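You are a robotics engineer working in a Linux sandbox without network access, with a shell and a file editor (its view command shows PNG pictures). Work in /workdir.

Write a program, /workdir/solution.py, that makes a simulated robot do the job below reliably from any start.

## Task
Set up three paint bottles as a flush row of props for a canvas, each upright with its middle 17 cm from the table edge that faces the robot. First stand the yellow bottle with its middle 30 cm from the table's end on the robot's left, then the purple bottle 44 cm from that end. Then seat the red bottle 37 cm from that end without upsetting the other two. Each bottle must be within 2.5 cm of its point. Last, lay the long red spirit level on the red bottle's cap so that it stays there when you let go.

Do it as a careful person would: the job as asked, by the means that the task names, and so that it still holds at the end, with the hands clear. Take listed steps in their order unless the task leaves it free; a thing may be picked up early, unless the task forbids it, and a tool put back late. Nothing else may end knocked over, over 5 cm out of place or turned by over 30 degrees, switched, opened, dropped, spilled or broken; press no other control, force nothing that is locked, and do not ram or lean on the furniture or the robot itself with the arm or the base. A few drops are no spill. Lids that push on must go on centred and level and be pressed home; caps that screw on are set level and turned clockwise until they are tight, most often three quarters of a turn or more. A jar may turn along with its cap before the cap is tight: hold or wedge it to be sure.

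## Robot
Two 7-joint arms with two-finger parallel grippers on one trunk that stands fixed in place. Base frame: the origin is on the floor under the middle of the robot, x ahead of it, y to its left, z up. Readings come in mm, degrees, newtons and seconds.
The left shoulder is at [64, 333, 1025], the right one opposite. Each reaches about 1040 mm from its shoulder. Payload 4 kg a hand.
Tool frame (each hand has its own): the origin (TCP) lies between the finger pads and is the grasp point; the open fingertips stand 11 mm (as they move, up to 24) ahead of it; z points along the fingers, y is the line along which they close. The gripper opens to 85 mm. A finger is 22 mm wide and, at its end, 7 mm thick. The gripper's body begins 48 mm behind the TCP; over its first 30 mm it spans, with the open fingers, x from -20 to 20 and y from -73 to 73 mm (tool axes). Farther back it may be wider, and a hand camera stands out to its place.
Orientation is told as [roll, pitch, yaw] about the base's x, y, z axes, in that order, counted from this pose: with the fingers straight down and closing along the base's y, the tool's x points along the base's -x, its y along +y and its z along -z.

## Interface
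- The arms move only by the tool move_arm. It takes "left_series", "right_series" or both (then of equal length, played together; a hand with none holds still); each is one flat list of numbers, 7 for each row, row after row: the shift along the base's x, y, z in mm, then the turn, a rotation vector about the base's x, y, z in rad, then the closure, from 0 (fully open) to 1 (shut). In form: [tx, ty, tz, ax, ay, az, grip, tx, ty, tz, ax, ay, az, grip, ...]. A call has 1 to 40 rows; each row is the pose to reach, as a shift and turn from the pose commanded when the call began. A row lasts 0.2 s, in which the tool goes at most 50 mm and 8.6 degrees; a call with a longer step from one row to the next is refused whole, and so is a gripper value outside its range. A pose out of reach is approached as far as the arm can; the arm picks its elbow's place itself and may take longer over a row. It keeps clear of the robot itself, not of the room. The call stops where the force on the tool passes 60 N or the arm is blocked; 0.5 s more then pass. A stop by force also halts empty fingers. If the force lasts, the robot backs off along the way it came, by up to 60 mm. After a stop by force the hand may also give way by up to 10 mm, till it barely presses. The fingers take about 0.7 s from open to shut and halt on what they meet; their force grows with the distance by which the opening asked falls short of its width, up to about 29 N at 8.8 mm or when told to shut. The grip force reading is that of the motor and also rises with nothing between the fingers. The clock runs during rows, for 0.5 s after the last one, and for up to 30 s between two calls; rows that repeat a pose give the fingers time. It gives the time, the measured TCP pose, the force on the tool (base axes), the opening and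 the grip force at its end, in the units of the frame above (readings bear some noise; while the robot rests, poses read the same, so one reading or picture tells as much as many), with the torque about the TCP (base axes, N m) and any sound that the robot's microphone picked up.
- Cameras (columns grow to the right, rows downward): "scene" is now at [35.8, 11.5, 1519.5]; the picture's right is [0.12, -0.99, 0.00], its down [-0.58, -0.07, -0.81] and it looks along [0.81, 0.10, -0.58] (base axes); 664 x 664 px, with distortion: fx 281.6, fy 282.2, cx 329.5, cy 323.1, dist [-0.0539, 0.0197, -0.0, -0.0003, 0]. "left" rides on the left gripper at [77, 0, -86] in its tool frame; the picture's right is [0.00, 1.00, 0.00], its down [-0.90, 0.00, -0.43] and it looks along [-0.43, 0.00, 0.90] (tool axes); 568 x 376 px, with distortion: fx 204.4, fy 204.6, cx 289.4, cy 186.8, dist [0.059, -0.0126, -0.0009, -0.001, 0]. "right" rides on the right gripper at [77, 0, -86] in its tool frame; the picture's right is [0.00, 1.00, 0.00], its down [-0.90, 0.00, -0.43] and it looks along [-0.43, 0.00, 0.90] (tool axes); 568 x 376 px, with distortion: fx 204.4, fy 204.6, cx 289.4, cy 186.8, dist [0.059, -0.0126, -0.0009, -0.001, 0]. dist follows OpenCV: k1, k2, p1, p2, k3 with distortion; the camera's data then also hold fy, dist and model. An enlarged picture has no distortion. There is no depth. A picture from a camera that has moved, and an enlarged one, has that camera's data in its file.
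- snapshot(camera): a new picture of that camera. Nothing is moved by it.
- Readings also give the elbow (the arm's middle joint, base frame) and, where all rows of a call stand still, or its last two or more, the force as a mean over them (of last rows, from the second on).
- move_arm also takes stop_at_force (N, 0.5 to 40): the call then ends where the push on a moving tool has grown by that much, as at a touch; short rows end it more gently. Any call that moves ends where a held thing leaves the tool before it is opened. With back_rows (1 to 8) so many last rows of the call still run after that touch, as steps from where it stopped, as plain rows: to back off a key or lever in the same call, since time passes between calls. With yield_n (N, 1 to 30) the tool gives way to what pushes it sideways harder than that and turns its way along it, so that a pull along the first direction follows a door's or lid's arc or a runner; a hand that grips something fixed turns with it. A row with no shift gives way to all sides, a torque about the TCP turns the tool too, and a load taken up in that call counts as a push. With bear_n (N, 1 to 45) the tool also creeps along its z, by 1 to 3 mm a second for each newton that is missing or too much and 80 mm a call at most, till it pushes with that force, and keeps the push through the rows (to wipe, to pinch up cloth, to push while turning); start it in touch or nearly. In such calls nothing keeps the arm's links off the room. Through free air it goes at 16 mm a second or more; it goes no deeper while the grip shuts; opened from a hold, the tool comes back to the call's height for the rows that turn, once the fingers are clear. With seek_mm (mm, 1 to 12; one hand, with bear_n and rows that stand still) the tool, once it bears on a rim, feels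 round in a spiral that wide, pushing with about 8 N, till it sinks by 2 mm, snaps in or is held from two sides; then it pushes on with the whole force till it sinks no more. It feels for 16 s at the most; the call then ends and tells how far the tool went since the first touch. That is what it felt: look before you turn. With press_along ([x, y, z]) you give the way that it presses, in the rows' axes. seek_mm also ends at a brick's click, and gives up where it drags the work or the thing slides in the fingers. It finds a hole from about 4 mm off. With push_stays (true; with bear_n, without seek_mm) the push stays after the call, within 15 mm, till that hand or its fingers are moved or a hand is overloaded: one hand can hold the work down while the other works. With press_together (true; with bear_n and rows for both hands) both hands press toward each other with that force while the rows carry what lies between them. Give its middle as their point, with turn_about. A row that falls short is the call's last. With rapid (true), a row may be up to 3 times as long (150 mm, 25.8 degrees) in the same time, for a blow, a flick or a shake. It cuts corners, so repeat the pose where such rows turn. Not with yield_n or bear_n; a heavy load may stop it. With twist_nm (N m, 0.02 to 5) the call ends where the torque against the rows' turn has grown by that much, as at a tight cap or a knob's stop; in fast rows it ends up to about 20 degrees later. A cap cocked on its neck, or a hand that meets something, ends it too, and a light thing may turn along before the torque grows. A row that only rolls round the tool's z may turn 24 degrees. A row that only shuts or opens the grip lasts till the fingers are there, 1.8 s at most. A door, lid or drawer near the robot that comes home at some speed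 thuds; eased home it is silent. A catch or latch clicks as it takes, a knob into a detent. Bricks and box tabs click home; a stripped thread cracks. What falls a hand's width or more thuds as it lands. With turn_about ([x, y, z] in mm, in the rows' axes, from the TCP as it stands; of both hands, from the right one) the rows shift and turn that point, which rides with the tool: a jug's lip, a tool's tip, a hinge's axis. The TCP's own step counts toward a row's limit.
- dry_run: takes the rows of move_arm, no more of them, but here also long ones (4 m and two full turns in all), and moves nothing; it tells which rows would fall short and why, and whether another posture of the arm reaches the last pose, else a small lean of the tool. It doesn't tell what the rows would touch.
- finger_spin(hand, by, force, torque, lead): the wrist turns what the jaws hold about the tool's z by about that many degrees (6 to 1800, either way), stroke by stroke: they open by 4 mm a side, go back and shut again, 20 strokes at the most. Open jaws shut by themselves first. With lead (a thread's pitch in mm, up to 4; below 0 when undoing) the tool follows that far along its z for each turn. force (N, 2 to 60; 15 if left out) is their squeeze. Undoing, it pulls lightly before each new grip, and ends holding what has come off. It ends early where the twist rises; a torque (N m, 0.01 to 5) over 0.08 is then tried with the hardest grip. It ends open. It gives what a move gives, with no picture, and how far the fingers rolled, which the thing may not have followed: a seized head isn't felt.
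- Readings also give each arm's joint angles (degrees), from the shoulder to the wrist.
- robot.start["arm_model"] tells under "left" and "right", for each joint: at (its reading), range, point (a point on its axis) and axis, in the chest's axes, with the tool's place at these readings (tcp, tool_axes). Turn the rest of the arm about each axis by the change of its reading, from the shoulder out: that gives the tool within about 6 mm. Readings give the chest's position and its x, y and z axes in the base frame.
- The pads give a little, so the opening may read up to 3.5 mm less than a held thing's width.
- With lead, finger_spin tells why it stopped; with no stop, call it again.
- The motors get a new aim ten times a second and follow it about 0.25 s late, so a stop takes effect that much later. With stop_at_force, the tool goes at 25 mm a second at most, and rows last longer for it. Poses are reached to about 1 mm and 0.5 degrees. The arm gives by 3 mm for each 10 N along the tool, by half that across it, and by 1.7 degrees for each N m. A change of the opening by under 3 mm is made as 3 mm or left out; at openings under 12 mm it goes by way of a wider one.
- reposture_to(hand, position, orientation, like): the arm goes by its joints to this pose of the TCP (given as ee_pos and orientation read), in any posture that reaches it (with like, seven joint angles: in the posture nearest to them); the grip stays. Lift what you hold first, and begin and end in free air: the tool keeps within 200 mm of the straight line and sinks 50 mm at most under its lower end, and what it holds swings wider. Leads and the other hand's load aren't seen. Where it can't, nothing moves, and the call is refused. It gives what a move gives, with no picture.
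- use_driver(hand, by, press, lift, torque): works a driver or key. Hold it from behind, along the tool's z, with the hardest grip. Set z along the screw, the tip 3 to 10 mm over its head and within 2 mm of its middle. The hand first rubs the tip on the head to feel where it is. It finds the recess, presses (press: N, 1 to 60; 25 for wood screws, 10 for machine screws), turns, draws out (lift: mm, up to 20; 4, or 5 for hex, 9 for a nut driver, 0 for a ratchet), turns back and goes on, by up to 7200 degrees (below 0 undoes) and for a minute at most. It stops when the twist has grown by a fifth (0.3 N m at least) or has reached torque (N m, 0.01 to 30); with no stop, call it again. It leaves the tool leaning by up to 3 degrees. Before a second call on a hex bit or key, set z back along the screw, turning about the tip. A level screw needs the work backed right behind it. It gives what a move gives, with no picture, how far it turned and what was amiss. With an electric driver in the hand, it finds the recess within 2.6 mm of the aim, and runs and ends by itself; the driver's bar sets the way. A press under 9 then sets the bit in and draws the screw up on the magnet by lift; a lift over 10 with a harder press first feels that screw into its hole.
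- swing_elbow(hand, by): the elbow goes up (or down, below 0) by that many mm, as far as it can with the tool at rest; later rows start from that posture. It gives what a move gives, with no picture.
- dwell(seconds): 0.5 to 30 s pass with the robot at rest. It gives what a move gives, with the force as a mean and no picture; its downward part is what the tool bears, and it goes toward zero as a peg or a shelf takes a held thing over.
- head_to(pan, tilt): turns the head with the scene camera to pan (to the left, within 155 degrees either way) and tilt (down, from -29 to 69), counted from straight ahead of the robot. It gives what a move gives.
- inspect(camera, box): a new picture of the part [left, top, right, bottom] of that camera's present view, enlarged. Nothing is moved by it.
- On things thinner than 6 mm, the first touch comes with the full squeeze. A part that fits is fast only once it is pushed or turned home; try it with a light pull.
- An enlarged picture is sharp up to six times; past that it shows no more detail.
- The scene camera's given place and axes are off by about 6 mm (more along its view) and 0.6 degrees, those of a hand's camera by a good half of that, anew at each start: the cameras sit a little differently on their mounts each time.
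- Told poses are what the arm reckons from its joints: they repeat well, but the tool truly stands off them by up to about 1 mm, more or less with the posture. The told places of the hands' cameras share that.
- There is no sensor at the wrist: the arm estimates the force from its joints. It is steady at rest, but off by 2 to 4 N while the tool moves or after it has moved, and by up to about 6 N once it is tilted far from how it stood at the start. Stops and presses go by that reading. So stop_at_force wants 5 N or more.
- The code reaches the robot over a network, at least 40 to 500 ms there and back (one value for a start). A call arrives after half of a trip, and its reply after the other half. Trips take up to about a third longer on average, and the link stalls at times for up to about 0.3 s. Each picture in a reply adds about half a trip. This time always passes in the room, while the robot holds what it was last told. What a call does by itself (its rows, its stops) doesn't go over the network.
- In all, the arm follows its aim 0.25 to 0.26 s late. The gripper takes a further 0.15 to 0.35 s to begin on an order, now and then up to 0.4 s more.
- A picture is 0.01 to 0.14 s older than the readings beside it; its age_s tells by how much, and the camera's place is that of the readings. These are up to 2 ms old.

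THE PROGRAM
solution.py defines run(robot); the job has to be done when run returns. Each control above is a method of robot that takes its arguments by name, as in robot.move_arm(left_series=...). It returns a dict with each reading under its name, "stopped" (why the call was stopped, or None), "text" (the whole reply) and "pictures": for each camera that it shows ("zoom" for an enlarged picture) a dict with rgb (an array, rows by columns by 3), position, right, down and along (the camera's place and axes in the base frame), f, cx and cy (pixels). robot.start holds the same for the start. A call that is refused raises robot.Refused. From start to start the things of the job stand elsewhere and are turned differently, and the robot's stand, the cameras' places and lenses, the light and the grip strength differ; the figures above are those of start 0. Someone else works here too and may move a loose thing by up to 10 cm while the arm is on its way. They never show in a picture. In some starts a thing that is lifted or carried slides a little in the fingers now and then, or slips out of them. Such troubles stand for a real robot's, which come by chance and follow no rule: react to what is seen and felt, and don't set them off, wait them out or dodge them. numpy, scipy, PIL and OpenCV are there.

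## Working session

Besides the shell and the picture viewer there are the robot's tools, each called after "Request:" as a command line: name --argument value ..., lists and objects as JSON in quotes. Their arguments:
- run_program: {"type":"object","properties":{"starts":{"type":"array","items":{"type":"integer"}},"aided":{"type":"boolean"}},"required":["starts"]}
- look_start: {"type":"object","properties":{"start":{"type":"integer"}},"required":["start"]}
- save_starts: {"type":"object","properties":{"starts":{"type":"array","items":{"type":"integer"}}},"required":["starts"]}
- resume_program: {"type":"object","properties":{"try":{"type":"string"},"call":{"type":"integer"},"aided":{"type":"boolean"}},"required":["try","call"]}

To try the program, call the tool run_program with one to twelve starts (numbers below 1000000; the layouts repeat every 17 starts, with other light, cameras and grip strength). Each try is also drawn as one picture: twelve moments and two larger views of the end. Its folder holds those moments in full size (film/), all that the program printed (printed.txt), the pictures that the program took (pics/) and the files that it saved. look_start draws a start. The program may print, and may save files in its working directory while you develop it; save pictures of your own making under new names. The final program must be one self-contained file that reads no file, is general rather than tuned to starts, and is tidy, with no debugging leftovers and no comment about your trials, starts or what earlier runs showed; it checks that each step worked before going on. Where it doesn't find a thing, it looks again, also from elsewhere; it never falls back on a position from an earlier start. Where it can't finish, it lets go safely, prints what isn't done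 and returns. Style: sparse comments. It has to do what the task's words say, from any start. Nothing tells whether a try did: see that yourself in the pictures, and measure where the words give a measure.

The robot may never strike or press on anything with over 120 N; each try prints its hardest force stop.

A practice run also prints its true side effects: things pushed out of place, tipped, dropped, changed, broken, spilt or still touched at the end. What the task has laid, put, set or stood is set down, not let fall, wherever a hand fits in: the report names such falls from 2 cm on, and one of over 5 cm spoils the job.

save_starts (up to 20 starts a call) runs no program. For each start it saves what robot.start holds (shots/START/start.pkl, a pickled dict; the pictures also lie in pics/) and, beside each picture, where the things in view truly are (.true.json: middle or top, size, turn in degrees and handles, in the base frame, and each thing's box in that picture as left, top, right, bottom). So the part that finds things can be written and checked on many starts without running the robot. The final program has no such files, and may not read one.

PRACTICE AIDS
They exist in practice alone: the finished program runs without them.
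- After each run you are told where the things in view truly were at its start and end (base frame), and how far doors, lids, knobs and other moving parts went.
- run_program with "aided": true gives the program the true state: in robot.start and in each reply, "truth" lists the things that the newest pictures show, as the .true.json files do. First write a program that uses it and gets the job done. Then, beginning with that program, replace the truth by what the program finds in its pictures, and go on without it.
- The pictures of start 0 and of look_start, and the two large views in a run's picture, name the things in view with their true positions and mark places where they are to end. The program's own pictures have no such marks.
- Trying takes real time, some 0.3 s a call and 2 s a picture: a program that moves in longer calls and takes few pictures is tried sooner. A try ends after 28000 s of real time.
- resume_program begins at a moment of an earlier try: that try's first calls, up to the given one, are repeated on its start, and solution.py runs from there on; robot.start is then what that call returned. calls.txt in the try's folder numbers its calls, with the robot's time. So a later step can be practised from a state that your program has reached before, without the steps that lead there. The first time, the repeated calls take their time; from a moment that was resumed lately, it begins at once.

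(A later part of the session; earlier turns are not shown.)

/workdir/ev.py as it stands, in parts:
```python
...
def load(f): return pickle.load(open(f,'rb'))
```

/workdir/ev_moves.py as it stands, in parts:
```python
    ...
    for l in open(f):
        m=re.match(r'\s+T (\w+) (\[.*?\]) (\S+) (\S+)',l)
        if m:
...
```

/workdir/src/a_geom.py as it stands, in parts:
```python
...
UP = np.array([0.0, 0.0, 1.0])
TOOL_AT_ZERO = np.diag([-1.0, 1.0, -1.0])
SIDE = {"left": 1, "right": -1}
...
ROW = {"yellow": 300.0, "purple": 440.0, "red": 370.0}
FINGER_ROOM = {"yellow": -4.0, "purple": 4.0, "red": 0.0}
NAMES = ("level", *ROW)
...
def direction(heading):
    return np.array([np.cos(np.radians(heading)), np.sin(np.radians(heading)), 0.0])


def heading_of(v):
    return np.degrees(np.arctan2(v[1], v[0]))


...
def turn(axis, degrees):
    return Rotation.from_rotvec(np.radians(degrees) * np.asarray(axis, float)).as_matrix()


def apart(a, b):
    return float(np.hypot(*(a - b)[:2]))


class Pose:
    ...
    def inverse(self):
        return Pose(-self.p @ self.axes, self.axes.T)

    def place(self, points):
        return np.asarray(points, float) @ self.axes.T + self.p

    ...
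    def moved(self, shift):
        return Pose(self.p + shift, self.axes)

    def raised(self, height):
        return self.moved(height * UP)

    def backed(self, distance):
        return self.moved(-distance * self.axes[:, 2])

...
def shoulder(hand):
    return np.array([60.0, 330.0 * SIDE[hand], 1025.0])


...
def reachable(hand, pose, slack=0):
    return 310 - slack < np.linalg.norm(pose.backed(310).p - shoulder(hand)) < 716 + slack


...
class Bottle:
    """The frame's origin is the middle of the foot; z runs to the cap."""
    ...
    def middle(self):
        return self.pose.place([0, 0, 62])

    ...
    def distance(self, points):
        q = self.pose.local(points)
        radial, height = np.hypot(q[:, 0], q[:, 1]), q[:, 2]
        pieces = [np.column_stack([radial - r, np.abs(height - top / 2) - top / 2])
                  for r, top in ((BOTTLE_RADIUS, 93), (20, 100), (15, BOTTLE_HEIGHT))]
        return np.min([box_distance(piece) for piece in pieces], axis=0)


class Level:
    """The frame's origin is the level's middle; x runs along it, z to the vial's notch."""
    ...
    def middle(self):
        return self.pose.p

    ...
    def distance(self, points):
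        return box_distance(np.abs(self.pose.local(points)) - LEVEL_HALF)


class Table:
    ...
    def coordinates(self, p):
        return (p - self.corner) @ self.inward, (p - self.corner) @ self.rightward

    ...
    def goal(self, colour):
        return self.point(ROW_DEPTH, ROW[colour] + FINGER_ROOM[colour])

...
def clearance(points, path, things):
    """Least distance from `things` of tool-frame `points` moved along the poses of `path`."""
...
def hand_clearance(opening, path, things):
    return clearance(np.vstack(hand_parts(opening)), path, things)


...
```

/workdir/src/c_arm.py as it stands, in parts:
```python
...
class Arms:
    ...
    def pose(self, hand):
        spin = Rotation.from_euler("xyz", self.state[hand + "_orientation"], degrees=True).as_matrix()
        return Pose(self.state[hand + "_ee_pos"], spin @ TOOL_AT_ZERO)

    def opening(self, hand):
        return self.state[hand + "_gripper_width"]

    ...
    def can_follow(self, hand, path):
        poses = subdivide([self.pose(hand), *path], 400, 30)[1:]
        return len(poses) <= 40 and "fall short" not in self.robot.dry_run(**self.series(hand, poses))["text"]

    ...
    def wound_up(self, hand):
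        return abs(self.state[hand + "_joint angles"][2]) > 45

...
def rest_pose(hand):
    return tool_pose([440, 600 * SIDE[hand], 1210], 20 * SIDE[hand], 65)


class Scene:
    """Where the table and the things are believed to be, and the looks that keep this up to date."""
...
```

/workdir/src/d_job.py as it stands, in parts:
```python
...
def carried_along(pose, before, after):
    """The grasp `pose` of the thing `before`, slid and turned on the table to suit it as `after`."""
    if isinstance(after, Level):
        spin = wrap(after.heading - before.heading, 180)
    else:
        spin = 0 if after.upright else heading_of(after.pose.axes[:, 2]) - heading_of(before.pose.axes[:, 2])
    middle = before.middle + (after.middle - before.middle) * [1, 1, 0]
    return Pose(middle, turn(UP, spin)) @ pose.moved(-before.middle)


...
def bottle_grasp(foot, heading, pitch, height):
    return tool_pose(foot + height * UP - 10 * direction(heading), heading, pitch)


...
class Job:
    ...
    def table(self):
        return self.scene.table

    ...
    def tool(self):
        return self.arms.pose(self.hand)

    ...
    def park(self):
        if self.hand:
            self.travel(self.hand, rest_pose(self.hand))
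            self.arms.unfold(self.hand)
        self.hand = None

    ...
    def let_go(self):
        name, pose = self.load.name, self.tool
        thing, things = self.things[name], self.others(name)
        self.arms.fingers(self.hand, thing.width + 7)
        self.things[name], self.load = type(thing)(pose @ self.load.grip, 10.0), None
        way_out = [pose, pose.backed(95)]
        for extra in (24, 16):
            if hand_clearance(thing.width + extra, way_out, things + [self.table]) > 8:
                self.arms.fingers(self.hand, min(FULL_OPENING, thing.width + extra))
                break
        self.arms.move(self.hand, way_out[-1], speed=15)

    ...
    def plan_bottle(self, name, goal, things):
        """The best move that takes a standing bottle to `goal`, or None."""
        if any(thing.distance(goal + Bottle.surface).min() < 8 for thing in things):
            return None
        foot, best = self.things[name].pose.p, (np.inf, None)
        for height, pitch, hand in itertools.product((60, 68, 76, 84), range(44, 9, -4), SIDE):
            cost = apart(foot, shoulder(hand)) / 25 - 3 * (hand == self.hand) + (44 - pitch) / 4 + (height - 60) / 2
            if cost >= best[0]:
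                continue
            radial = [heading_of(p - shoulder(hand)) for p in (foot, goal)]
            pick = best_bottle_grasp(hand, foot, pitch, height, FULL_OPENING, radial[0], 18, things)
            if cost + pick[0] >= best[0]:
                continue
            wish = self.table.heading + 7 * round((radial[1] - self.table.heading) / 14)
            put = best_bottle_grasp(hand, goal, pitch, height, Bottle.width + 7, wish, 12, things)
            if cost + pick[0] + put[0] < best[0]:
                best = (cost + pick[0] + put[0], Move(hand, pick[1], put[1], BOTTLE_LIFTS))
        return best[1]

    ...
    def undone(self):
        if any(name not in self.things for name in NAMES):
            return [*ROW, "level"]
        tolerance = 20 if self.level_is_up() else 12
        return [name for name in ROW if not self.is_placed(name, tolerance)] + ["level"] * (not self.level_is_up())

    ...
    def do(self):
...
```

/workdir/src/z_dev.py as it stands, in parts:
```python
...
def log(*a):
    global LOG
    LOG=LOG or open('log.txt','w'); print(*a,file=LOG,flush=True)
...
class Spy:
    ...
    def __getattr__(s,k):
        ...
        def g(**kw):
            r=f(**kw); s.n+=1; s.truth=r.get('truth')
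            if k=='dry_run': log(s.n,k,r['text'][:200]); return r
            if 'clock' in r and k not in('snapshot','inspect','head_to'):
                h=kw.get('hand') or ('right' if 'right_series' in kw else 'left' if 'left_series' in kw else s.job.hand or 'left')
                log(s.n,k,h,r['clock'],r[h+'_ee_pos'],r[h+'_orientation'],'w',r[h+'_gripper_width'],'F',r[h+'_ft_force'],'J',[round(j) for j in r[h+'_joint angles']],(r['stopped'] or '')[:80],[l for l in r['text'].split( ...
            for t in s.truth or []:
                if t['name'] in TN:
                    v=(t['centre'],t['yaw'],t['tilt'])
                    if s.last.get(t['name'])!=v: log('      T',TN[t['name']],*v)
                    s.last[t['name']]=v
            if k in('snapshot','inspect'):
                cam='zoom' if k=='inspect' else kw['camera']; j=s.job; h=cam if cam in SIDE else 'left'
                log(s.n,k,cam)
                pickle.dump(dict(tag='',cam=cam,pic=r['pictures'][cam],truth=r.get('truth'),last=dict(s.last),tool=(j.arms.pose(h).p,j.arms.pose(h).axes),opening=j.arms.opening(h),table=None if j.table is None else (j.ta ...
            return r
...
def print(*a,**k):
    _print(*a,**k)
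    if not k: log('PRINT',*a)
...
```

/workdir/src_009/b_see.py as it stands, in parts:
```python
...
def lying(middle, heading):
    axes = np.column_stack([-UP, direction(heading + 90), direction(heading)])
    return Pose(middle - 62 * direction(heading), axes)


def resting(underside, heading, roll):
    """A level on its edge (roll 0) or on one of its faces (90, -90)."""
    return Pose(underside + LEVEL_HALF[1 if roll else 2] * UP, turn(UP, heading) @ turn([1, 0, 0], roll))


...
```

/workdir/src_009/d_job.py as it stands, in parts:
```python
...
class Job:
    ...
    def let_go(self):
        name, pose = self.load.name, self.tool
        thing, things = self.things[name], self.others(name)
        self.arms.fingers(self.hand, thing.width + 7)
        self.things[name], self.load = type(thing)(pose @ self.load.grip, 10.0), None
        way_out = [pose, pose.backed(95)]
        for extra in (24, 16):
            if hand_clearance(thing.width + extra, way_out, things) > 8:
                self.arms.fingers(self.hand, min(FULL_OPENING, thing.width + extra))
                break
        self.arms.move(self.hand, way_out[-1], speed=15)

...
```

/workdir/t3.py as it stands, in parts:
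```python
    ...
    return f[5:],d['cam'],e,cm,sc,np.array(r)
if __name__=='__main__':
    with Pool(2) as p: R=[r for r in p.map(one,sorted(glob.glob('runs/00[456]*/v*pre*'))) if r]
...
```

```bash
cd /workdir && python - <<'EOF'
def sub(path, a, b):
    s=open(path).read(); assert s.count(a)==1,(path,a,s.count(a)); open(path,'w').write(s.replace(a,b))
d='/workdir/src/d_job.py'
sub(d,'''    middle = before.middle + (after.middle - before.middle) * [1, 1, 0]
    return Pose(middle, turn(UP, spin)) @ pose.moved(-before.middle)''','''    return Pose(after.middle, turn(UP, spin)) @ pose.moved(-before.middle)''')
sub(d,"way_out, things + [self.table]) > 8","way_out, things) > 8")
EOF
cat > fake.py <<'EOF'
"""Kinematic stand-in for the robot with perfect sight, to exercise the planners."""
import sys,glob,re,ast,copy,time,io,contextlib
exec(''.join(open(f'src/{n}.py').read() for n in ('a_geom','b_see','c_arm','d_job')))
np.set_printoptions(precision=0,suppress=True,linewidth=200)
TN={'yellow','purple','red','level'}
def layouts():
    out={}
    for f in sorted(glob.glob('runs/00[89]*/log.txt')):
        s=int(re.search(r'start(\d+)',f)[1])%17; txt=open(f).read(); m=re.search(r'TABLE (\[.*?\]) \S+ .*?(\{.*\})',txt)
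        if not m: continue
        T={}
        for n,p,yaw in re.findall(r' T (\w+) (\[.*?\]) (\S+)',txt): T.setdefault(n,(ast.literal_eval(p),float(yaw)))
        c=np.round(np.array(ast.literal_eval(m[1]))/10)*10
        out[s]=(c,T,{k:v for k,v in ast.literal_eval(m[2]).items() if k not in TN})
    return out
def world(L):
    c,T,by=L; w={}
    for n,(p,yaw) in T.items(): w[n]=Level(resting(np.array([p[0],p[1],900.]),yaw,0)) if n=='level' else Bottle(Pose([p[0],p[1],900]))
    for n,p in by.items(): w[n]=Bottle(Pose([p[0],p[1],900]))
    return Table(c,0),w
class Fake:
    class Refused(Exception): pass
    def __init__(s,table,w):
        s.table,s.w=table,w; s.tool={h:rest_pose(h) for h in SIDE}; s.op={h:85. for h in SIDE}; s.held=None; s.bad=[]; s.takes=[]; s.min=99; s.hook=None; s.dry=0; s.start=s.state()
    def state(s,stopped=None):
        r={'stopped':stopped}
        for h in SIDE:
            r[h+'_ee_pos']=s.tool[h].p; r[h+'_orientation']=Rotation.from_matrix(s.tool[h].axes@TOOL_AT_ZERO).as_euler('xyz',degrees=True); r[h+'_gripper_width']=s.op[h]; r[h+'_joint angles']=[0]*7
        return r
    def dwell(s,seconds): return s.state()
    def reposture_to(s,hand,**k): s.tool[hand]=rest_pose(hand); return s.state()
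    def rows(s,k):
        h='left' if 'left_series' in k else 'right'; t=s.tool[h]
        return h,[(Pose(t.p+r[:3],Rotation.from_rotvec(r[3:6]).as_matrix()@t.axes),r[6]) for r in np.reshape(k[h+'_series'],(-1,7))]
    def dry_run(s,**k):
        h,rows=s.rows(k); s.dry+=1
        return {'text':'ok' if all(reachable(h,p,17) for p,_ in rows) else 'fall short'}
    def move_arm(s,stop_at_force=None,**k):
        h,rows=s.rows(k)
        for pose,g in rows:
            if not reachable(h,pose,17) and np.linalg.norm(pose.backed(310).p-shoulder(h))>700: s.bad.append('reach'); return s.state()
            want=85*(1-g)
            if s.held and want>s.w[s.held[0]].width:
                t=s.w[s.held[0]]; low=t.pose.place(t.surface)[:,2].min()
                if abs(low-900)>1.5 and not(s.held[0]=='level' and abs(low-1026)<1.5 and apart(t.middle,s.w['red'].middle)<8): s.bad.append('drop')
                s.held=None
            if g==1 and not s.held:
                n=min(s.w,key=lambda n:s.w[n].distance(pose.p[None])[0])
                if s.w[n].distance(pose.p[None])[0]<8: s.held=(n,pose.inverse()@s.w[n].pose); s.takes.append((n,h[0],round(pose.p[2]-900),round(np.degrees(np.arcsin(-pose.axes[2,2])))))
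            s.op[h]=s.w[s.held[0]].width if s.held else want
            stop=None
            if s.held:
                t=s.w[s.held[0]]; low=(pose@s.held[1]).place(t.surface)[:,2].min()
                floor=1026 if s.held[0]=='level' and t.middle[2]>1040 and apart(t.middle,s.w['red'].middle)<14 else 900
                if low<floor-0.5:
                    pose=pose.raised(floor-low); stop='touch'
                    if not stop_at_force: s.bad.append('ram')
                t.pose=pose@s.held[1]
            others=[t for n,t in s.w.items() if not s.held or n!=s.held[0]]
            c=hand_clearance(s.op[h],[s.tool[h],pose],others+[s.table])
            if s.held: c=min(c,clearance(s.held[1].place(s.w[s.held[0]].surface),[s.tool[h],pose],[t for t in others if not(s.held[0]=='level' and t is s.w['red'] and s.w['level'].middle[2]>1040)]))
            s.min=min(s.min,c)
            if c<0: s.bad.append('hit')
            s.tool[h]=pose
            if stop: return s.state(stop)
        return s.state()
def sync(sc,skip=None):
    for n,t in sc.robot.w.items():
        if n!=skip: sc.things[n]=copy.deepcopy(t); sc.lost.discard(n)
def _survey(s): s.scene.table=s.robot.table; s.surveyed=True; sync(s.scene)
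def _over(s): s.park(); sync(s.scene)
def _look(s,hand,target=None): sync(s); return s.things.get(target)
def _see(s): sync(s.scene,s.load.name); return s.tool@s.load.grip,0
Job.survey=_survey; Job.overview=_over; Scene.look=_look; Job.see_load=_see; Scene.hand_view=lambda s,h:None
def fit_held(v,n,tool,pose): return pose
def play(table,w,hook=None):
    r=Fake(table,w); j=Job(r); out=io.StringIO(); t0=time.process_time()
    if hook:
        st=j.step
        def step(): hook(j,r); return st()
        j.step=step
    with contextlib.redirect_stdout(out): j.do()
    ok=all(w[n].upright and apart(w[n].middle,table.goal(n))<13 for n in ROW) and w['level'].middle[2]>1030
    return ok,sorted(set(r.bad)),round(r.min,1),r.takes,sorted(set(out.getvalue().split('\n'))-{''}),round(time.process_time()-t0,1),r.dry
def free(w,n,t,table,gap=8):
    return clearance(t.surface,[t.pose],[o for k,o in w.items() if k!=n])>gap and min(table.coordinates(t.middle))>30
def case(a):
    mode,s,seed=a; rng=np.random.default_rng(seed*100+s); table,w=world(LAY[s]); info=[]
    when=rng.integers(4); n=['yellow','purple','red','level'][when]
    if mode=='any': when=rng.integers(4)
    def hook(j,r):
        if info or (j.surveyed and 4-len(j.undone()) or 0)<when: return
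        for _ in range(200):
            t=copy.deepcopy(w[n]); d=direction(rng.uniform(0,360))*rng.uniform(30,100)
            if mode=='fall':
                if n=='level': t=Level(resting(t.underside+d,t.heading+rng.uniform(-40,40),rng.choice([0,90])))
                else:
                    p=t.pose.p+rng.uniform(0,0.8)*(table.goal(n)-t.pose.p); hd=heading_of(d); t=Bottle(lying(p+d+24.5*UP,hd))
            else: t.pose=t.pose.moved(d)
            if free(w,n,t,table): break
        w[n].pose=t.pose; info.append((n,int(when),np.round(t.middle[:2]).tolist(),round(t.heading if n=='level' else heading_of(t.pose.axes[:,2])),t.upright))
        if j.surveyed: sync(j.scene)
    return a,info,play(table,w,None if mode=='plain' else hook)
LAY=layouts()
if __name__=='__main__':
    import multiprocessing as mp
    mode=sys.argv[1]; N=int(sys.argv[2]); v=len(sys.argv)>3; n=good=0
    with mp.Pool() as p:
        for a,info,r in p.imap(case,[(mode,s,k) for k in range(N) for s in sorted(LAY)]):
            n+=1; good+=r[0] and not r[1]
            if v or not r[0] or r[1] or r[4]: print(a,info,*[x if k!=3 else x[:8] for k,x in enumerate(r)],flush=True)
    print(good,'of',n)
EOF
nproc; export OMP_NUM_THREADS=1 OPENBLAS_NUM_THREADS=1; time python fake.py plain 1 v
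```

```text
2
('plain', 0, 0) [] True [] 3.5 [('yellow', 'l', 60, 44), ('purple', 'r', 60, 44), ('red', 'r', 84, 40), ('level', 'l', 35, 62)] [] 5.0 0
('plain', 1, 0) [] True [] 3.5 [('yellow', 'l', 60, 44), ('purple', 'r', 60, 44), ('red', 'r', 84, 44), ('level', 'l', 35, 62)] [] 5.8 0
('plain', 2, 0) [] True [] 3.5 [('yellow', 'l', 60, 44), ('purple', 'r', 60, 44), ('red', 'r', 84, 44), ('level', 'l', 35, 62)] [] 6.0 0
('plain', 3, 0) [] True [] 3.5 [('yellow', 'l', 60, 44), ('purple', 'r', 60, 44), ('red', 'r', 84, 44), ('level', 'l', 35, 62)] [] 6.0 0
('plain', 4, 0) [] True [] 3.4 [('yellow', 'l', 60, 44), ('purple', 'r', 60, 44), ('red', 'r', 60, 12), ('level', 'l', 35, 62)] [] 5.1 0
('plain', 5, 0) [] True [] 3.5 [('yellow', 'l', 60, 44), ('purple', 'r', 60, 44), ('red', 'r', 84, 44), ('level', 'l', 35, 62)] [] 7.9 0
('plain', 6, 0) [] True [] 3.5 [('yellow', 'l', 60, 44), ('purple', 'r', 60, 44), ('red', 'r', 60, 28), ('level', 'l', 35, 62)] [] 4.6 0
('plain', 7, 0) [] True [] 3.5 [('yellow', 'l', 60, 44), ('purple', 'r', 60, 44), ('red', 'r', 84, 44), ('level', 'r', 35, 62)] [] 5.7 0
('plain', 8, 0) [] True [] 3.5 [('yellow', 'l', 60, 44), ('purple', 'r', 60, 44), ('red', 'r', 84, 40), ('level', 'l', 35, 62)] [] 4.5 0
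('plain', 9, 0) [] True [] 3.5 [('yellow', 'l', 60, 44), ('purple', 'r', 60, 44), ('red', 'r', 76, 28), ('level', 'r', 35, 62)] [] 3.4 0
('plain', 10, 0) [] True [] 3.5 [('yellow', 'l', 60, 44), ('purple', 'r', 60, 44), ('red', 'r', 84, 44), ('level', 'l', 35, 62)] [] 5.0 0
('plain', 11, 0) [] True [] 3.5 [('yellow', 'l', 60, 44), ('purple', 'r', 60, 44), ('red', 'r', 84, 44), ('level', 'l', 35, 62)] [] 5.1 0
('plain', 12, 0) [] True [] 3.5 [('yellow', 'l', 60, 44), ('purple', 'r', 60, 44), ('red', 'r', 84, 44), ('level', 'r', 35, 62)] [] 5.0 0
('plain', 13, 0) [] True [] 3.5 [('level', 'l', 35, 62), ('yellow', 'l', 60, 44), ('purple', 'r', 60, 44), ('red', 'r', 76, 32), ('level', 'l', 35, 62)] [] 5.1 0
('plain', 14, 0) [] True [] 3.5 [('yellow', 'l', 60, 44), ('purple', 'r', 60, 44), ('red', 'r', 84, 44), ('level', 'r', 35, 62)] [] 6.9 0
('plain', 16, 0) [] True [] 3.5 [('level', 'l', 35, 62), ('yellow', 'l', 60, 44), ('purple', 'r', 60, 44), ('red', 'r', 84, 44), ('level', 'l', 35, 62)] [] 5.1 0
16 of 16
real	0m44.229s
user	1m26.333s
sys	0m0.091s
```

```bash
cd /workdir && sed -i 's/FINGER_ROOM = {"yellow": -4.0, "purple": 4.0/FINGER_ROOM = {"yellow": -6.0, "purple": 6.0/' src/a_geom.py && sed -i 's/foot + height \* UP - 10 \* direction/foot + height * UP - 12 * direction/; s/wish, 12, things/wish, 8, things/' src/d_job.py && export OMP_NUM_THREADS=1 OPENBLAS_NUM_THREADS=1; python fake.py plain 1 v; sh build.sh src/z_dev.py
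```

```text
('plain', 0, 0) [] True [] 3.5 [('yellow', 'l', 60, 44), ('purple', 'r', 60, 44), ('red', 'r', 60, 36), ('level', 'l', 35, 62)] [] 1.9 0
('plain', 1, 0) [] True [] 3.5 [('yellow', 'l', 60, 44), ('purple', 'r', 60, 44), ('red', 'r', 60, 40), ('level', 'l', 35, 62)] [] 2.5 0
('plain', 2, 0) [] True [] 3.5 [('yellow', 'l', 60, 44), ('purple', 'r', 60, 44), ('red', 'r', 60, 36), ('level', 'l', 35, 62)] [] 2.8 0
('plain', 3, 0) [] True [] 3.5 [('yellow', 'l', 60, 44), ('purple', 'r', 60, 44), ('red', 'r', 60, 40), ('level', 'l', 35, 62)] [] 2.6 0
('plain', 4, 0) [] True [] 3.4 [('yellow', 'l', 60, 44), ('purple', 'r', 60, 44), ('red', 'r', 60, 40), ('level', 'l', 35, 62)] [] 2.4 0
('plain', 5, 0) [] True [] 3.5 [('yellow', 'l', 60, 44), ('purple', 'r', 60, 44), ('red', 'r', 60, 32), ('level', 'l', 35, 62)] [] 4.0 0
('plain', 6, 0) [] True [] 3.5 [('yellow', 'l', 60, 44), ('purple', 'r', 60, 44), ('red', 'r', 60, 32), ('level', 'l', 35, 62)] [] 1.9 0
('plain', 7, 0) [] True [] 3.5 [('yellow', 'l', 60, 44), ('purple', 'r', 60, 44), ('red', 'r', 60, 40), ('level', 'r', 35, 62)] [] 2.4 0
('plain', 8, 0) [] True [] 3.5 [('yellow', 'l', 60, 44), ('purple', 'r', 60, 44), ('red', 'r', 60, 36), ('level', 'l', 35, 62)] [] 1.9 0
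('plain', 9, 0) [] True [] 3.5 [('yellow', 'l', 60, 44), ('purple', 'r', 60, 44), ('red', 'l', 68, 32), ('level', 'r', 35, 62)] [] 2.5 0
('plain', 10, 0) [] True [] 3.5 [('yellow', 'l', 60, 44), ('purple', 'r', 60, 44), ('red', 'r', 60, 36), ('level', 'l', 35, 62)] [] 2.0 0
('plain', 11, 0) [] True [] 3.5 [('yellow', 'l', 60, 44), ('purple', 'r', 60, 44), ('red', 'r', 60, 36), ('level', 'r', 35, 62)] [] 2.0 0
('plain', 12, 0) [] True [] 3.5 [('yellow', 'l', 60, 44), ('purple', 'r', 60, 44), ('red', 'r', 60, 40), ('level', 'r', 35, 62)] [] 2.3 0
('plain', 13, 0) [] True [] 3.5 [('level', 'l', 35, 62), ('yellow', 'l', 60, 44), ('purple', 'r', 60, 44), ('red', 'r', 60, 36), ('level', 'l', 35, 62)] [] 2.6 0
('plain', 14, 0) [] True [] 3.5 [('yellow', 'l', 60, 44), ('purple', 'r', 60, 44), ('red', 'r', 60, 32), ('level', 'r', 35, 62)] [] 3.2 0
('plain', 16, 0) [] True [] 3.5 [('level', 'l', 35, 62), ('yellow', 'l', 60, 44), ('purple', 'r', 60, 44), ('red', 'r', 60, 36), ('level', 'l', 35, 62)] [] 2.5 0
16 of 16
```

Request:
run_program --starts '[28,19,21,11,12,22,26,31,32,30]' --aided true

```text
start 28: the program ran to its end; ended at 235 s after 104 calls; force stops 0; side effects: none; picture: runs/011_start28/film.png
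truly, at the start (base frame, mm): yellow paint bottle middle [705.0, 170.0, 961.0], turned -90.0 degrees; violet paint bottle middle [710.0, -190.0, 961.0], turned 101.0 degrees; red paint bottle middle [890.0, -45.0, 961.0], turned -105.0 degrees; spirit level middle [557.0, -205.0, 926.0], turned -85.0 degrees; lid middle [890.0, -45.0, 1018.0], turned -105.0 degrees; lid middle [705.0, 170.0, 1018.0], turned -90.0 degrees; lid middle [710.0, -190.0, 1018.0], turned 101.0 degrees
truly, at the end (base frame, mm): yellow paint bottle middle [649.0, 27.0, 961.0], turned -90.0 degrees; island front edge top [605.0, -410.0, 900.0], turned -90.0 degrees; violet paint bottle middle [651.0, -124.0, 961.0], turned 95.0 degrees; red paint bottle middle [651.0, -47.0, 961.0], turned -126.0 degrees; spirit level middle [649.0, -49.0, 1052.0], turned 0.0 degrees; lid middle [651.0, -47.0, 1018.0], turned -126.0 degrees
truly, parts that move: left island drawer slides from 0 (shut) to 400 (open) mm: 0 at the start, 0 to 0 on the way, 0 at the end
The three bottles stand and the level lies on the red cap.

start 19: the program ran to its end; ended at 337 s after 169 calls; force stops 0; side effects: none; picture: runs/011_start19/film.png
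truly, at the start (base frame, mm): yellow paint bottle middle [664.0, 220.0, 961.0], turned -90.0 degrees; island front edge top [655.0, -360.0, 900.0], turned -90.0 degrees; violet paint bottle middle [623.0, -241.0, 961.0], turned -100.0 degrees; red paint bottle middle [862.0, 24.0, 961.0], turned 65.0 degrees; spirit level middle [554.0, 0.0, 926.0], turned -90.0 degrees; lid middle [862.0, 24.0, 1018.0], turned 65.0 degrees; lid middle [664.0, 220.0, 1018.0], turned -90.0 degrees; lid middle [623.0, -241.0, 1018.0], turned -100.0 degrees
truly, at the end (base frame, mm): yellow paint bottle middle [701.0, 80.0, 961.0], turned -90.0 degrees; island front edge top [655.0, -360.0, 900.0], turned -90.0 degrees; violet paint bottle middle [702.0, -73.0, 961.0], turned -81.0 degrees; red paint bottle middle [702.0, 3.0, 961.0], turned 13.0 degrees; spirit level middle [703.0, 5.0, 1052.0], turned 0.0 degrees; lid middle [703.0, 3.0, 1018.0], turned 13.0 degrees
truly, parts that move: left island drawer slides from 0 (shut) to 400 (open) mm: 0 at the start, 0 to 0 on the way, 0 at the end
Trouble: the yellow slid in the fingers
Trouble: the yellow slid in the fingers
Trouble: the yellow slid in the fingers
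The three bottles stand and the level lies on the red cap.

start 21: the program ran to its end; ended at 223 s after 103 calls; force stops 0; side effects: none; picture: runs/011_start21/film.png
truly, at the start (base frame, mm): yellow paint bottle middle [744.0, 220.0, 961.0], turned -90.0 degrees; island front edge top [655.0, -360.0, 900.0], turned -90.0 degrees; violet paint bottle middle [680.0, -181.0, 961.0], turned -122.0 degrees; red paint bottle middle [868.0, 6.0, 961.0], turned -37.0 degrees; spirit level middle [746.0, 144.0, 926.0], turned 0.0 degrees; lid middle [868.0, 6.0, 1018.0], turned -37.0 degrees; lid middle [680.0, -181.0, 1018.0], turned -122.0 degrees; lid middle [744.0, 220.0, 1018.0], turned -90.0 degrees
truly, at the end (base frame, mm): yellow paint bottle middle [699.0, 78.0, 961.0], turned -88.0 degrees; island front edge top [655.0, -360.0, 900.0], turned -90.0 degrees; violet paint bottle middle [699.0, -73.0, 961.0], turned -120.0 degrees; red paint bottle middle [698.0, 1.0, 961.0], turned -101.0 degrees; spirit level middle [702.0, 3.0, 1052.0], turned -10.0 degrees; lid middle [698.0, 1.0, 1018.0], turned -101.0 degrees
truly, parts that move: left island drawer slides from 0 (shut) to 400 (open) mm: 0 at the start, 0 to 0 on the way, 0 at the end
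The three bottles stand and the level lies on the red cap.

start 11: the program ran to its end; ended at 211 s after 101 calls; force stops 0; side effects: none; picture: runs/011_start11/film.png
truly, at the start (base frame, mm): yellow paint bottle middle [705.0, 170.0, 961.0], turned -90.0 degrees; violet paint bottle middle [710.0, -190.0, 961.0], turned 101.0 degrees; red paint bottle middle [890.0, -45.0, 961.0], turned -105.0 degrees; spirit level middle [557.0, -205.0, 926.0], turned -85.0 degrees; lid middle [890.0, -45.0, 1018.0], turned -105.0 degrees; lid middle [710.0, -190.0, 1018.0], turned 101.0 degrees
truly, at the end (base frame, mm): yellow paint bottle middle [651.0, 29.0, 961.0], turned -89.0 degrees; island front edge top [605.0, -410.0, 900.0], turned -90.0 degrees; violet paint bottle middle [653.0, -122.0, 961.0], turned 97.0 degrees; red paint bottle middle [653.0, -46.0, 961.0], turned -123.0 degrees; spirit level middle [653.0, -46.0, 1052.0], turned 0.0 degrees; lid middle [653.0, -46.0, 1018.0], turned -123.0 degrees
truly, parts that move: left island drawer slides from 0 (shut) to 400 (open) mm: 0 at the start, 0 to 0 on the way, 0 at the end
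The three bottles stand and the level lies on the red cap.

start 12: the program ran to its end; ended at 166 s after 97 calls; force stops 0; side effects: none; picture: runs/011_start12/film.png
truly, at the start (base frame, mm): yellow paint bottle middle [700.0, 151.0, 961.0], turned -90.0 degrees; violet paint bottle middle [722.0, -227.0, 961.0], turned 66.0 degrees; red paint bottle middle [870.0, -109.0, 961.0], turned 97.0 degrees; spirit level middle [612.0, -106.0, 926.0], turned -99.0 degrees; lid middle [870.0, -109.0, 1018.0], turned 97.0 degrees
truly, at the end (base frame, mm): yellow paint bottle middle [699.0, 26.0, 961.0], turned -117.0 degrees; island front edge top [655.0, -410.0, 900.0], turned -90.0 degrees; violet paint bottle middle [700.0, -125.0, 961.0], turned 64.0 degrees; red paint bottle middle [701.0, -50.0, 961.0], turned 45.0 degrees; spirit level middle [703.0, -50.0, 1052.0], turned -180.0 degrees; lid middle [701.0, -50.0, 1018.0], turned 45.0 degrees
truly, parts that move: left island drawer slides from 0 (shut) to 400 (open) mm: 0 at the start, 0 to 0 on the way, 0 at the end
The three bottles stand and the level lies on the red cap.

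start 22: the program ran to its end; ended at 206 s after 98 calls; force stops 0; side effects: none; picture: runs/011_start22/film.png
truly, at the start (base frame, mm): yellow paint bottle middle [615.0, 270.0, 961.0], turned -90.0 degrees; violet paint bottle middle [591.0, -110.0, 961.0], turned 71.0 degrees; red paint bottle middle [791.0, -2.0, 961.0], turned 76.0 degrees; spirit level middle [505.0, 50.0, 926.0], turned -90.0 degrees; lid middle [791.0, -2.0, 1018.0], turned 76.0 degrees; lid middle [591.0, -110.0, 1018.0], turned 71.0 degrees; lid middle [715.0, -270.0, 1018.0], turned -90.0 degrees; green paint bottle middle [715.0, -270.0, 961.0], turned -90.0 degrees
truly, at the end (base frame, mm): yellow paint bottle middle [649.0, 129.0, 961.0], turned -91.0 degrees; island front edge top [605.0, -310.0, 900.0], turned -90.0 degrees; violet paint bottle middle [648.0, -23.0, 961.0], turned 62.0 degrees; red paint bottle middle [647.0, 52.0, 961.0], turned 9.0 degrees; spirit level middle [648.0, 51.0, 1052.0], turned 179.0 degrees; lid middle [647.0, 52.0, 1018.0], turned 9.0 degrees; green rag middle [814.0, -654.0, 1007.0], its own corners [[902.0, -640.0, 911.0], [722.0, -657.0, 922.0], [739.0, -658.0, 962.0], [868.0, -683.0, 988.0]], 10% lying open
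truly, parts that move: left island drawer slides from 0 (shut) to 400 (open) mm: 0 at the start, 0 to 0 on the way, 0 at the end
The three bottles stand and the level lies on the red cap.

start 26: the program ran to its end; ended at 210 s after 105 calls; force stops 0; side effects: none; picture: runs/011_start26/film.png
truly, at the start (base frame, mm): yellow paint bottle middle [753.0, 220.0, 961.0], turned -90.0 degrees; island front edge top [655.0, -360.0, 900.0], turned -90.0 degrees; violet paint bottle middle [678.0, -202.0, 961.0], turned 170.0 degrees; red paint bottle middle [975.0, 20.0, 961.0], turned -111.0 degrees; spirit level middle [577.0, 59.0, 926.0], turned -99.0 degrees; lid middle [975.0, 20.0, 1018.0], turned -111.0 degrees; lid middle [678.0, -202.0, 1018.0], turned 170.0 degrees
truly, at the end (base frame, mm): yellow paint bottle middle [699.0, 79.0, 961.0], turned -94.0 degrees; island front edge top [655.0, -360.0, 900.0], turned -90.0 degrees; violet paint bottle middle [700.0, -73.0, 961.0], turned 173.0 degrees; red paint bottle middle [699.0, 3.0, 961.0], turned -95.0 degrees; spirit level middle [700.0, 4.0, 1052.0], turned -180.0 degrees; lid middle [699.0, 3.0, 1018.0], turned -96.0 degrees
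truly, parts that move: left island drawer slides from 0 (shut) to 400 (open) mm: 0 at the start, 0 to 0 on the way, 0 at the end
The three bottles stand and the level lies on the red cap.

start 31: the program ran to its end; ended at 211 s after 107 calls; force stops 0; side effects: none; picture: runs/011_start31/film.png
truly, at the start (base frame, mm): yellow paint bottle middle [598.0, 220.0, 961.0], turned -90.0 degrees; island front edge top [605.0, -360.0, 900.0], turned -90.0 degrees; violet paint bottle middle [597.0, -166.0, 961.0], turned 42.0 degrees; red paint bottle middle [815.0, -43.0, 961.0], turned 16.0 degrees; spirit level middle [512.0, 89.0, 926.0], turned 87.0 degrees; lid middle [815.0, -43.0, 1018.0], turned 16.0 degrees; lid middle [597.0, -166.0, 1018.0], turned 42.0 degrees; lid middle [698.0, -320.0, 1018.0], turned -90.0 degrees; green paint bottle middle [698.0, -320.0, 961.0], turned -90.0 degrees
truly, at the end (base frame, mm): yellow paint bottle middle [647.0, 78.0, 961.0], turned -90.0 degrees; island front edge top [605.0, -360.0, 900.0], turned -90.0 degrees; violet paint bottle middle [649.0, -76.0, 961.0], turned 39.0 degrees; red paint bottle middle [647.0, -1.0, 961.0], turned -40.0 degrees; spirit level middle [649.0, -1.0, 1052.0], turned 0.0 degrees; lid middle [647.0, -1.0, 1018.0], turned -40.0 degrees; lid middle [698.0, -320.0, 1018.0], turned -90.0 degrees; green rag middle [814.0, -704.0, 1007.0], its own corners [[902.0, -690.0, 911.0], [722.0, -707.0, 922.0], [739.0, -708.0, 962.0], [868.0, -733.0, 988.0]], 10% lying open
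truly, parts that move: left island drawer slides from 0 (shut) to 400 (open) mm: 0 at the start, 0 to 0 on the way, 0 at the end
Trouble: the arm can't reach a pose
The three bottles stand and the level lies on the red cap.

start 32: the program ran to its end; ended at 224 s after 121 calls; force stops 0; side effects: none; picture: runs/011_start32/film.png
truly, at the start (base frame, mm): yellow paint bottle middle [562.0, 270.0, 961.0], turned -90.0 degrees; island front edge top [555.0, -310.0, 900.0], turned -90.0 degrees; violet paint bottle middle [633.0, -115.0, 961.0], turned -103.0 degrees; red paint bottle middle [742.0, 54.0, 961.0], turned -116.0 degrees; spirit level middle [491.0, -39.0, 926.0], turned 96.0 degrees; lid middle [742.0, 54.0, 1018.0], turned -116.0 degrees; lid middle [562.0, 270.0, 1018.0], turned -90.0 degrees; lid middle [633.0, -115.0, 1018.0], turned -103.0 degrees; lid middle [662.0, -270.0, 1018.0], turned -90.0 degrees; lid middle [727.0, 370.0, 1018.0], turned -47.0 degrees; plastic cup middle [722.0, 272.0, 947.0], turned -90.0 degrees; green paint bottle middle [662.0, -270.0, 961.0], turned -90.0 degrees; blue paint bottle middle [727.0, 370.0, 961.0], turned -47.0 degrees
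truly, at the end (base frame, mm): yellow paint bottle middle [598.0, 126.0, 961.0], turned -77.0 degrees; island front edge top [555.0, -310.0, 900.0], turned -90.0 degrees; violet paint bottle middle [598.0, -26.0, 961.0], turned -110.0 degrees; red paint bottle middle [598.0, 50.0, 961.0], turned -116.0 degrees; spirit level middle [600.0, 51.0, 1052.0], turned 179.0 degrees; lid middle [598.0, 50.0, 1018.0], turned -116.0 degrees; green rag middle [764.0, -654.0, 1007.0], its own corners [[852.0, -640.0, 911.0], [672.0, -657.0, 922.0], [689.0, -658.0, 962.0], [818.0, -683.0, 988.0]], 10% lying open; lid middle [727.0, 370.0, 1018.0], turned -47.0 degrees; rag box flap middle [821.0, -737.0, 1112.0], turned to 0.0 degrees (shut 0.0, open 88.0); cardboard rag box middle [760.0, -737.0, 986.0], turned -90.0 degrees; lid middle [662.0, -270.0, 1018.0], turned -90.0 degrees; used large cup middle [806.0, -530.0, 960.0], turned -90.0 degrees; blue paint bottle middle [727.0, 370.0, 961.0], turned -47.0 degrees
truly, parts that move: rag box flap turns from 0 (shut) to 88 (open) degrees: 0 at the start, 0 to 0 on the way, 0 at the end; left island drawer slides from 0 (shut) to 400 (open) mm: 0 at the start, 0 to 0 on the way, 0 at the end
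Trouble: the red slid in the fingers
The three bottles stand and the level lies on the red cap.

start 30: the program ran to its end; ended at 306 s after 161 calls; force stops 0; side effects: none; picture: runs/011_start30/film.png
truly, at the start (base frame, mm): yellow paint bottle middle [682.0, 220.0, 961.0], turned -90.0 degrees; island front edge top [605.0, -360.0, 900.0], turned -90.0 degrees; violet paint bottle middle [696.0, -139.0, 961.0], turned -164.0 degrees; red paint bottle middle [906.0, 66.0, 961.0], turned 83.0 degrees; spirit level middle [572.0, 0.0, 926.0], turned -90.0 degrees; lid middle [906.0, 66.0, 1018.0], turned 83.0 degrees; lid middle [696.0, -139.0, 1018.0], turned -164.0 degrees
truly, at the end (base frame, mm): yellow paint bottle middle [651.0, 79.0, 961.0], turned -94.0 degrees; island front edge top [605.0, -360.0, 900.0], turned -90.0 degrees; violet paint bottle middle [647.0, -73.0, 961.0], turned -170.0 degrees; red paint bottle middle [651.0, 2.0, 961.0], turned 58.0 degrees; spirit level middle [653.0, 0.0, 1052.0], turned -180.0 degrees; lid middle [651.0, 2.0, 1018.0], turned 58.0 degrees; green rag middle [814.0, -704.0, 1007.0], its own corners [[902.0, -690.0, 911.0], [722.0, -707.0, 922.0], [739.0, -708.0, 962.0], [868.0, -733.0, 988.0]], 10% lying open
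truly, parts that move: left island drawer slides from 0 (shut) to 400 (open) mm: 0 at the start, 0 to 0 on the way, 0 at the end
Trouble: the level can't be moved out of the way
Trouble: the level can't be moved out of the way
Trouble: the level can't be moved out of the way
Trouble: the level can't be moved out of the way
Trouble: the level can't be moved out of the way
Trouble: the level can't be moved out of the way
Trouble: the level can't be moved out of the way
Trouble: the level can't be moved out of the way
Trouble: the level can't be moved out of the way
Trouble: the level can't be moved out of the way
Trouble: the level can't be moved out of the way
Trouble: the level can't be moved out of the way
Trouble: the level can't be moved out of the way
Trouble: the level can't be moved out of the way
Not done: level
```

```bash
cd /workdir && export OMP_NUM_THREADS=1 OPENBLAS_NUM_THREADS=1; python ev_slip.py 'runs/011*'; timeout 560 python fake.py next 10 2>&1 | cut -c1-420
```

```text
011_start12 red h 60 [(0, 0, 0.0, 0, 46.1), (-6, -1, 4.0, 101, 45.4)]
011_start19 yellow h 59 [(0, 0, 0.0, 0, 46.7), (-37, -1, 1.0, 45, 46.1)]
011_start19 yellow h 59 [(0, 0, 0.0, 0, 46.1), (-46, -2, 0.0, 47, 45.4)]
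011_start19 yellow h 60 [(0, 0, 0.0, 0, 46.1), (-43, 1, 3.0, 45, 45.4)]
011_start32 red h 60 [(0, 0, 0.0, 1, 46.8), (-46, -1, 1.0, 47, 45.6)]
[((False, 56, 'n'), 14), ((False, 56, 'slip'), 3), ((False, 64, 'n'), 19), ((False, 64, 'slip'), 2), ((False, 80, 'n'), 1), ((True, 32, 'n'), 11)]
('next', 4, 0) [('red', 2, [770.0, -1.0], 0, np.True_)] False [] 3.6 [('yellow', 'l', 60, 44), ('purple', 'r', 60, 44), ('yellow', 'r', 60, 44), ('yellow', 'l', 60, 44), ('yellow', 'r', 60, 44), ('yellow', 'l', 60, 44), ('yellow', 'r', 60, 44), ('yellow', 'l', 60, 44)] [] 190.0 0
('next', 9, 3) [('red', 2, [1067.0, 57.0], 0, np.True_)] False [] 3.6 [('yellow', 'l', 60, 44), ('purple', 'r', 60, 44)] ['Trouble: no free grasp for the red bottle'] 5.4 0
158 of 160
```

```bash
cd /workdir && cut -c1-175 runs/011_start30/log.txt | sed -n '/balance_level/,$p' | sed -n 1,75p; cut -c1-250 runs/011_start31/log.txt | grep -B12 "PRINT Trouble"
```

```text
>> balance_level []
97 move_arm right 189.3 [534.1, -42.2, 1019.3] [0.0, 28.2, -90.6] w 56.4 F [-0.1, 1.0, -0.1] J [-10, 35, -46, 80, 0, 59, 62]  
98 snapshot right
      see level thorough ([536.0, 0.1, 926.0], 'up', 4)  belief [534.8, 2.6, 926.0]
      see yellow  ([654.0, 77.7, 962.0], 'up', 5)  belief [652.3, 77.7, 962.0]
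      see red  ([654.0, -0.3, 962.0], 'up', 5)  belief [653.0, 1.2, 962.0]
99 move_arm right 191.1 [534.4, -42.5, 1019.4] [0.0, 28.2, -90.7] w 44.5 F [-0.2, 1.2, -0.1] J [-10, 35, -46, 80, 0, 59, 62]  
100 move_arm right 192.6 [535.9, -25.7, 983.5] [-0.2, 28.1, -90.6] w 44.5 F [0.2, 0.9, 0.2] J [-7, 38, -45, 83, 2, 54, 61]  
101 snapshot right
      see level thorough ([535.9, 0.5, 926.0], 'up', 4)  belief [535.9, 0.5, 926.0]
102 move_arm right 195.1 [535.3, 0.7, 934.9] [-0.2, 28.1, -90.6] w 44.5 F [-1.0, 0.8, 0.0] J [-3, 42, -43, 85, 3, 47, 60]  
>> take ['level']
103 move_arm right 197.1 [535.4, 0.8, 935.4] [-0.2, 27.7, -90.6] w 22.0 F [-1.9, 0.3, -0.5] J [-3, 42, -42, 85, 4, 47, 59]  
      T level [535.0, 2.0, 926.0] -90.0 0
104 snapshot right
105 move_arm right 199.2 [535.5, 0.8, 980.4] [-0.1, 27.7, -90.7] w 22.0 F [-0.4, 1.1, -4.8] J [-3, 39, -43, 81, 2, 54, 58]  
      T level [535.0, 2.0, 971.0] -90.0 0
106 snapshot right
      load slide 1.6 mid [536.0, -0.0, 969.5]
107 move_arm right 202.2 [535.5, 1.1, 1106.4] [-0.2, 27.7, -90.7] w 22.0 F [0.3, 1.3, -4.2] J [-1, 34, -44, 64, 0, 74, 55]  
      T level [535.0, 2.0, 1097.0] -90.0 0
108 snapshot right
      see yellow  ([654.0, 76.9, 962.0], 'up', 5)  belief [652.3, 77.7, 962.0]
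      see red  ([653.8, -0.8, 962.0], 'up', 5)  belief [653.0, 1.2, 962.0]
      load slide 1.4 mid [536.0, 0.2, 1095.8]
109 move_arm right 208.0 [653.6, 1.3, 1105.5] [0.0, 28.2, -179.9] w 22.0 F [0.2, 0.8, -4.9] J [34, 35, -5, 53, 21, 70, -41]  
      T level [654.0, 2.0, 1095.0] -180.0 0
110 snapshot right
      see yellow  ([651.8, 78.7, 962.0], 'up', 5)  belief [652.3, 77.7, 962.0]
      see purple  ([646.7, -73.8, 962.0], 'up', 5)  belief [649.2, -73.3, 962.0]
      load slide 3.6 mid [654.0, 2.1, 1092.6]
111 move_arm right 209.6 [652.8, 0.0, 1105.2] [0.0, 28.3, -179.9] w 22.0 F [0.5, 0.5, -4.1] J [34, 35, -5, 54, 21, 70, -41]  
      T level [653.0, 0.0, 1095.0] -180.0 0
>> put []
112 move_arm right 212.6 [652.1, -0.3, 1062.5] [0.0, 28.2, -179.9] w 22.0 F [0.2, 0.7, -1.5] J [34, 35, -4, 61, 22, 62, -44] stopped in row 11 (right hand): the force on the t
      T level [653.0, 0.0, 1052.0] -180.0 0
113 move_arm right 213.9 [652.1, -0.3, 1062.8] [0.0, 28.2, -179.9] w 28.3 F [0.4, 0.4, 0.4] J [34, 35, -4, 61, 22, 62, -44]  
114 move_arm right 215.2 [652.1, -0.3, 1062.6] [0.0, 28.2, -179.9] w 46.4 F [0.4, 0.4, 0.4] J [34, 35, -4, 61, 22, 62, -44]  
115 move_arm right 217.9 [607.3, -0.6, 1146.4] [0.0, 28.2, -179.9] w 46.4 F [0.7, 0.6, -0.6] J [37, 29, -4, 56, 21, 74, -42]  
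116 dwell right 219.6 [607.5, -0.7, 1145.9] [0.0, 28.2, -179.9] w 46.4 F [0.7, 0.6, -0.6] J [37, 29, -4, 56, 21, 74, -42]  
117 snapshot right
      see level thorough ([654.0, -0.6, 1052.0], 'up', 4)  belief [654.0, -0.6, 1052.0]
      see yellow  ([652.3, 78.9, 962.0], 'up', 6)  belief [652.3, 77.7, 962.0]
      see purple  ([647.5, -74.3, 962.0], 'up', 6)  belief [649.2, -73.3, 962.0]
>> overview []
118 move_arm right 225.0 [439.6, -600.0, 1209.5] [0.1, 24.7, 160.0] w 46.4 F [0.6, 1.1, 0.5] J [-15, 4, 29, 78, -12, 76, 24]  
119 reposture_to right 227.3 [439.8, -600.3, 1209.5] [0.2, 24.8, 160.0] w 46.4 F [0.1, 0.6, 0.7] J [-42, 4, -1, 77, -9, 75, 22]  
121 inspect zoom
      see level thorough ([831.1, 18.1, 926.0], 'up', 27)  belief [831.1, 18.1, 926.0]
      see yellow thorough ([646.8, 92.7, 962.0], 'up', 24)  belief [652.3, 77.7, 962.0]
      see purple thorough ([645.0, -56.8, 962.0], 'up', 24)  belief [649.2, -73.3, 962.0]
      see red thorough None  belief [653.0, 1.2, 962.0]
>> balance_level []
>> shift_level []
PRINT Trouble: the level can't be moved out of the way
>> free_hand []
122 dwell left 232.8 [440.2, 599.8, 1210.0] [0.2, 24.9, -159.9] w 72.8 F [-3.0, -0.7, -0.9] J [-37, 4, 5, 77, -10, 76, 22]  
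>> overview []
124 inspect zoom
      see level thorough ([831.6, 18.3, 926.0], 'up', 27)  belief [831.1, 18.1, 926.0]
      see yellow thorough ([646.8, 92.7, 962.0], 'up', 24)  belief [652.3, 77.7, 962.0]
      see purple thorough ([645.3, -56.8, 962.0], 'up', 24)  belief [649.2, -73.3, 962.0]
      see red thorough None  belief [653.0, 1.2, 962.0]
>> balance_level []
>> shift_level []
PRINT Trouble: the level can't be moved out of the way
>> free_hand []
125 dwell left 238.5 [440.2, 599.8, 1210.0] [0.2, 24.9, -159.9] w 72.8 F [-3.2, -0.5, -1.0] J [-37, 4, 5, 77, -10, 76, 22]  
>> overview []
127 inspect zoom
      see level thorough ([831.6, 18.3, 926.0], 'up', 27)  belief [831.1, 18.1, 926.0]
      see yellow thorough ([646.8, 92.7, 962.0], 'up', 24)  belief [652.3, 77.7, 962.0]
      see purple thorough ([645.0, -56.8, 962.0], 'up', 24)  belief [649.2, -73.3, 962.0]
      see red thorough None  belief [653.0, 1.2, 962.0]
>> balance_level []
69 move_arm right 133.6 [555.6, 0.3, 1010.1] [-0.1, 58.1, -179.5] w 56.9 F [-1.2, -2.3, -2.2] J [98, 41, 68, 112, -145, -8, 96]  
70 dwell right 135.2 [555.6, 0.6, 1010.1] [-0.1, 58.1, -179.5] w 56.9 F [-1.3, -2.2, -2.4] J [98, 41, 68, 112, -145, -8, 96]  
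71 snapshot right
      see yellow  ([648.5, 82.2, 962.0], 'up', 5)  belief [647.5, 77.7, 962.0]
      see purple  ([651.9, -74.6, 962.0], 'up', 5)  belief [650.9, -74.3, 962.0]
      see red thorough ([649.3, 1.7, 962.0], 'up', 5)  belief [649.3, 1.7, 962.0]
>> balance_level []
72 move_arm right 137.5 [555.4, 0.4, 1140.3] [-0.2, 58.0, -179.5] w 56.9 F [0.2, -1.5, -3.0] J [99, 23, 63, 99, -143, -30, 108]  
73 move_arm right 145.6 [516.7, 42.1, 1139.1] [3.5, 31.7, -101.1] w 56.9 F [0.0, 0.1, -2.1] J [4, 71, -135, 72, -90, -106, 175]  ['right hand out of reach, approached as far as the arm can: row 15 (row 15: joint 7 at its end (1 is at the shoulder); s
74 move_arm right 146.4 [516.9, 41.9, 1139.5] [3.6, 31.7, -101.2] w 56.9 F [-0.1, 0.1, -2.1] J [4, 71, -135, 72, -90, -106, 175]  ['right hand out of reach, approached as far as the arm can: row 1 (row 1: joint 7 at its end (1 is at the shoulder); sh
75 move_arm right 147.2 [516.9, 41.9, 1139.5] [3.6, 31.7, -101.2] w 56.9 F [-0.1, 0.1, -2.1] J [4, 71, -135, 72, -90, -106, 175]  ['right hand out of reach, approached as far as the arm can: row 1 (row 1: joint 7 at its end (1 is at the shoulder); sh
76 move_arm right 147.9 [516.9, 41.9, 1139.4] [3.6, 31.7, -101.2] w 56.9 F [-0.1, 0.1, -2.1] J [4, 71, -135, 72, -90, -106, 175]  ['right hand out of reach, approached as far as the arm can: row 1 (row 1: joint 7 at its end (1 is at the shoulder); sh
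PRINT Trouble: the arm can't reach a pose
```

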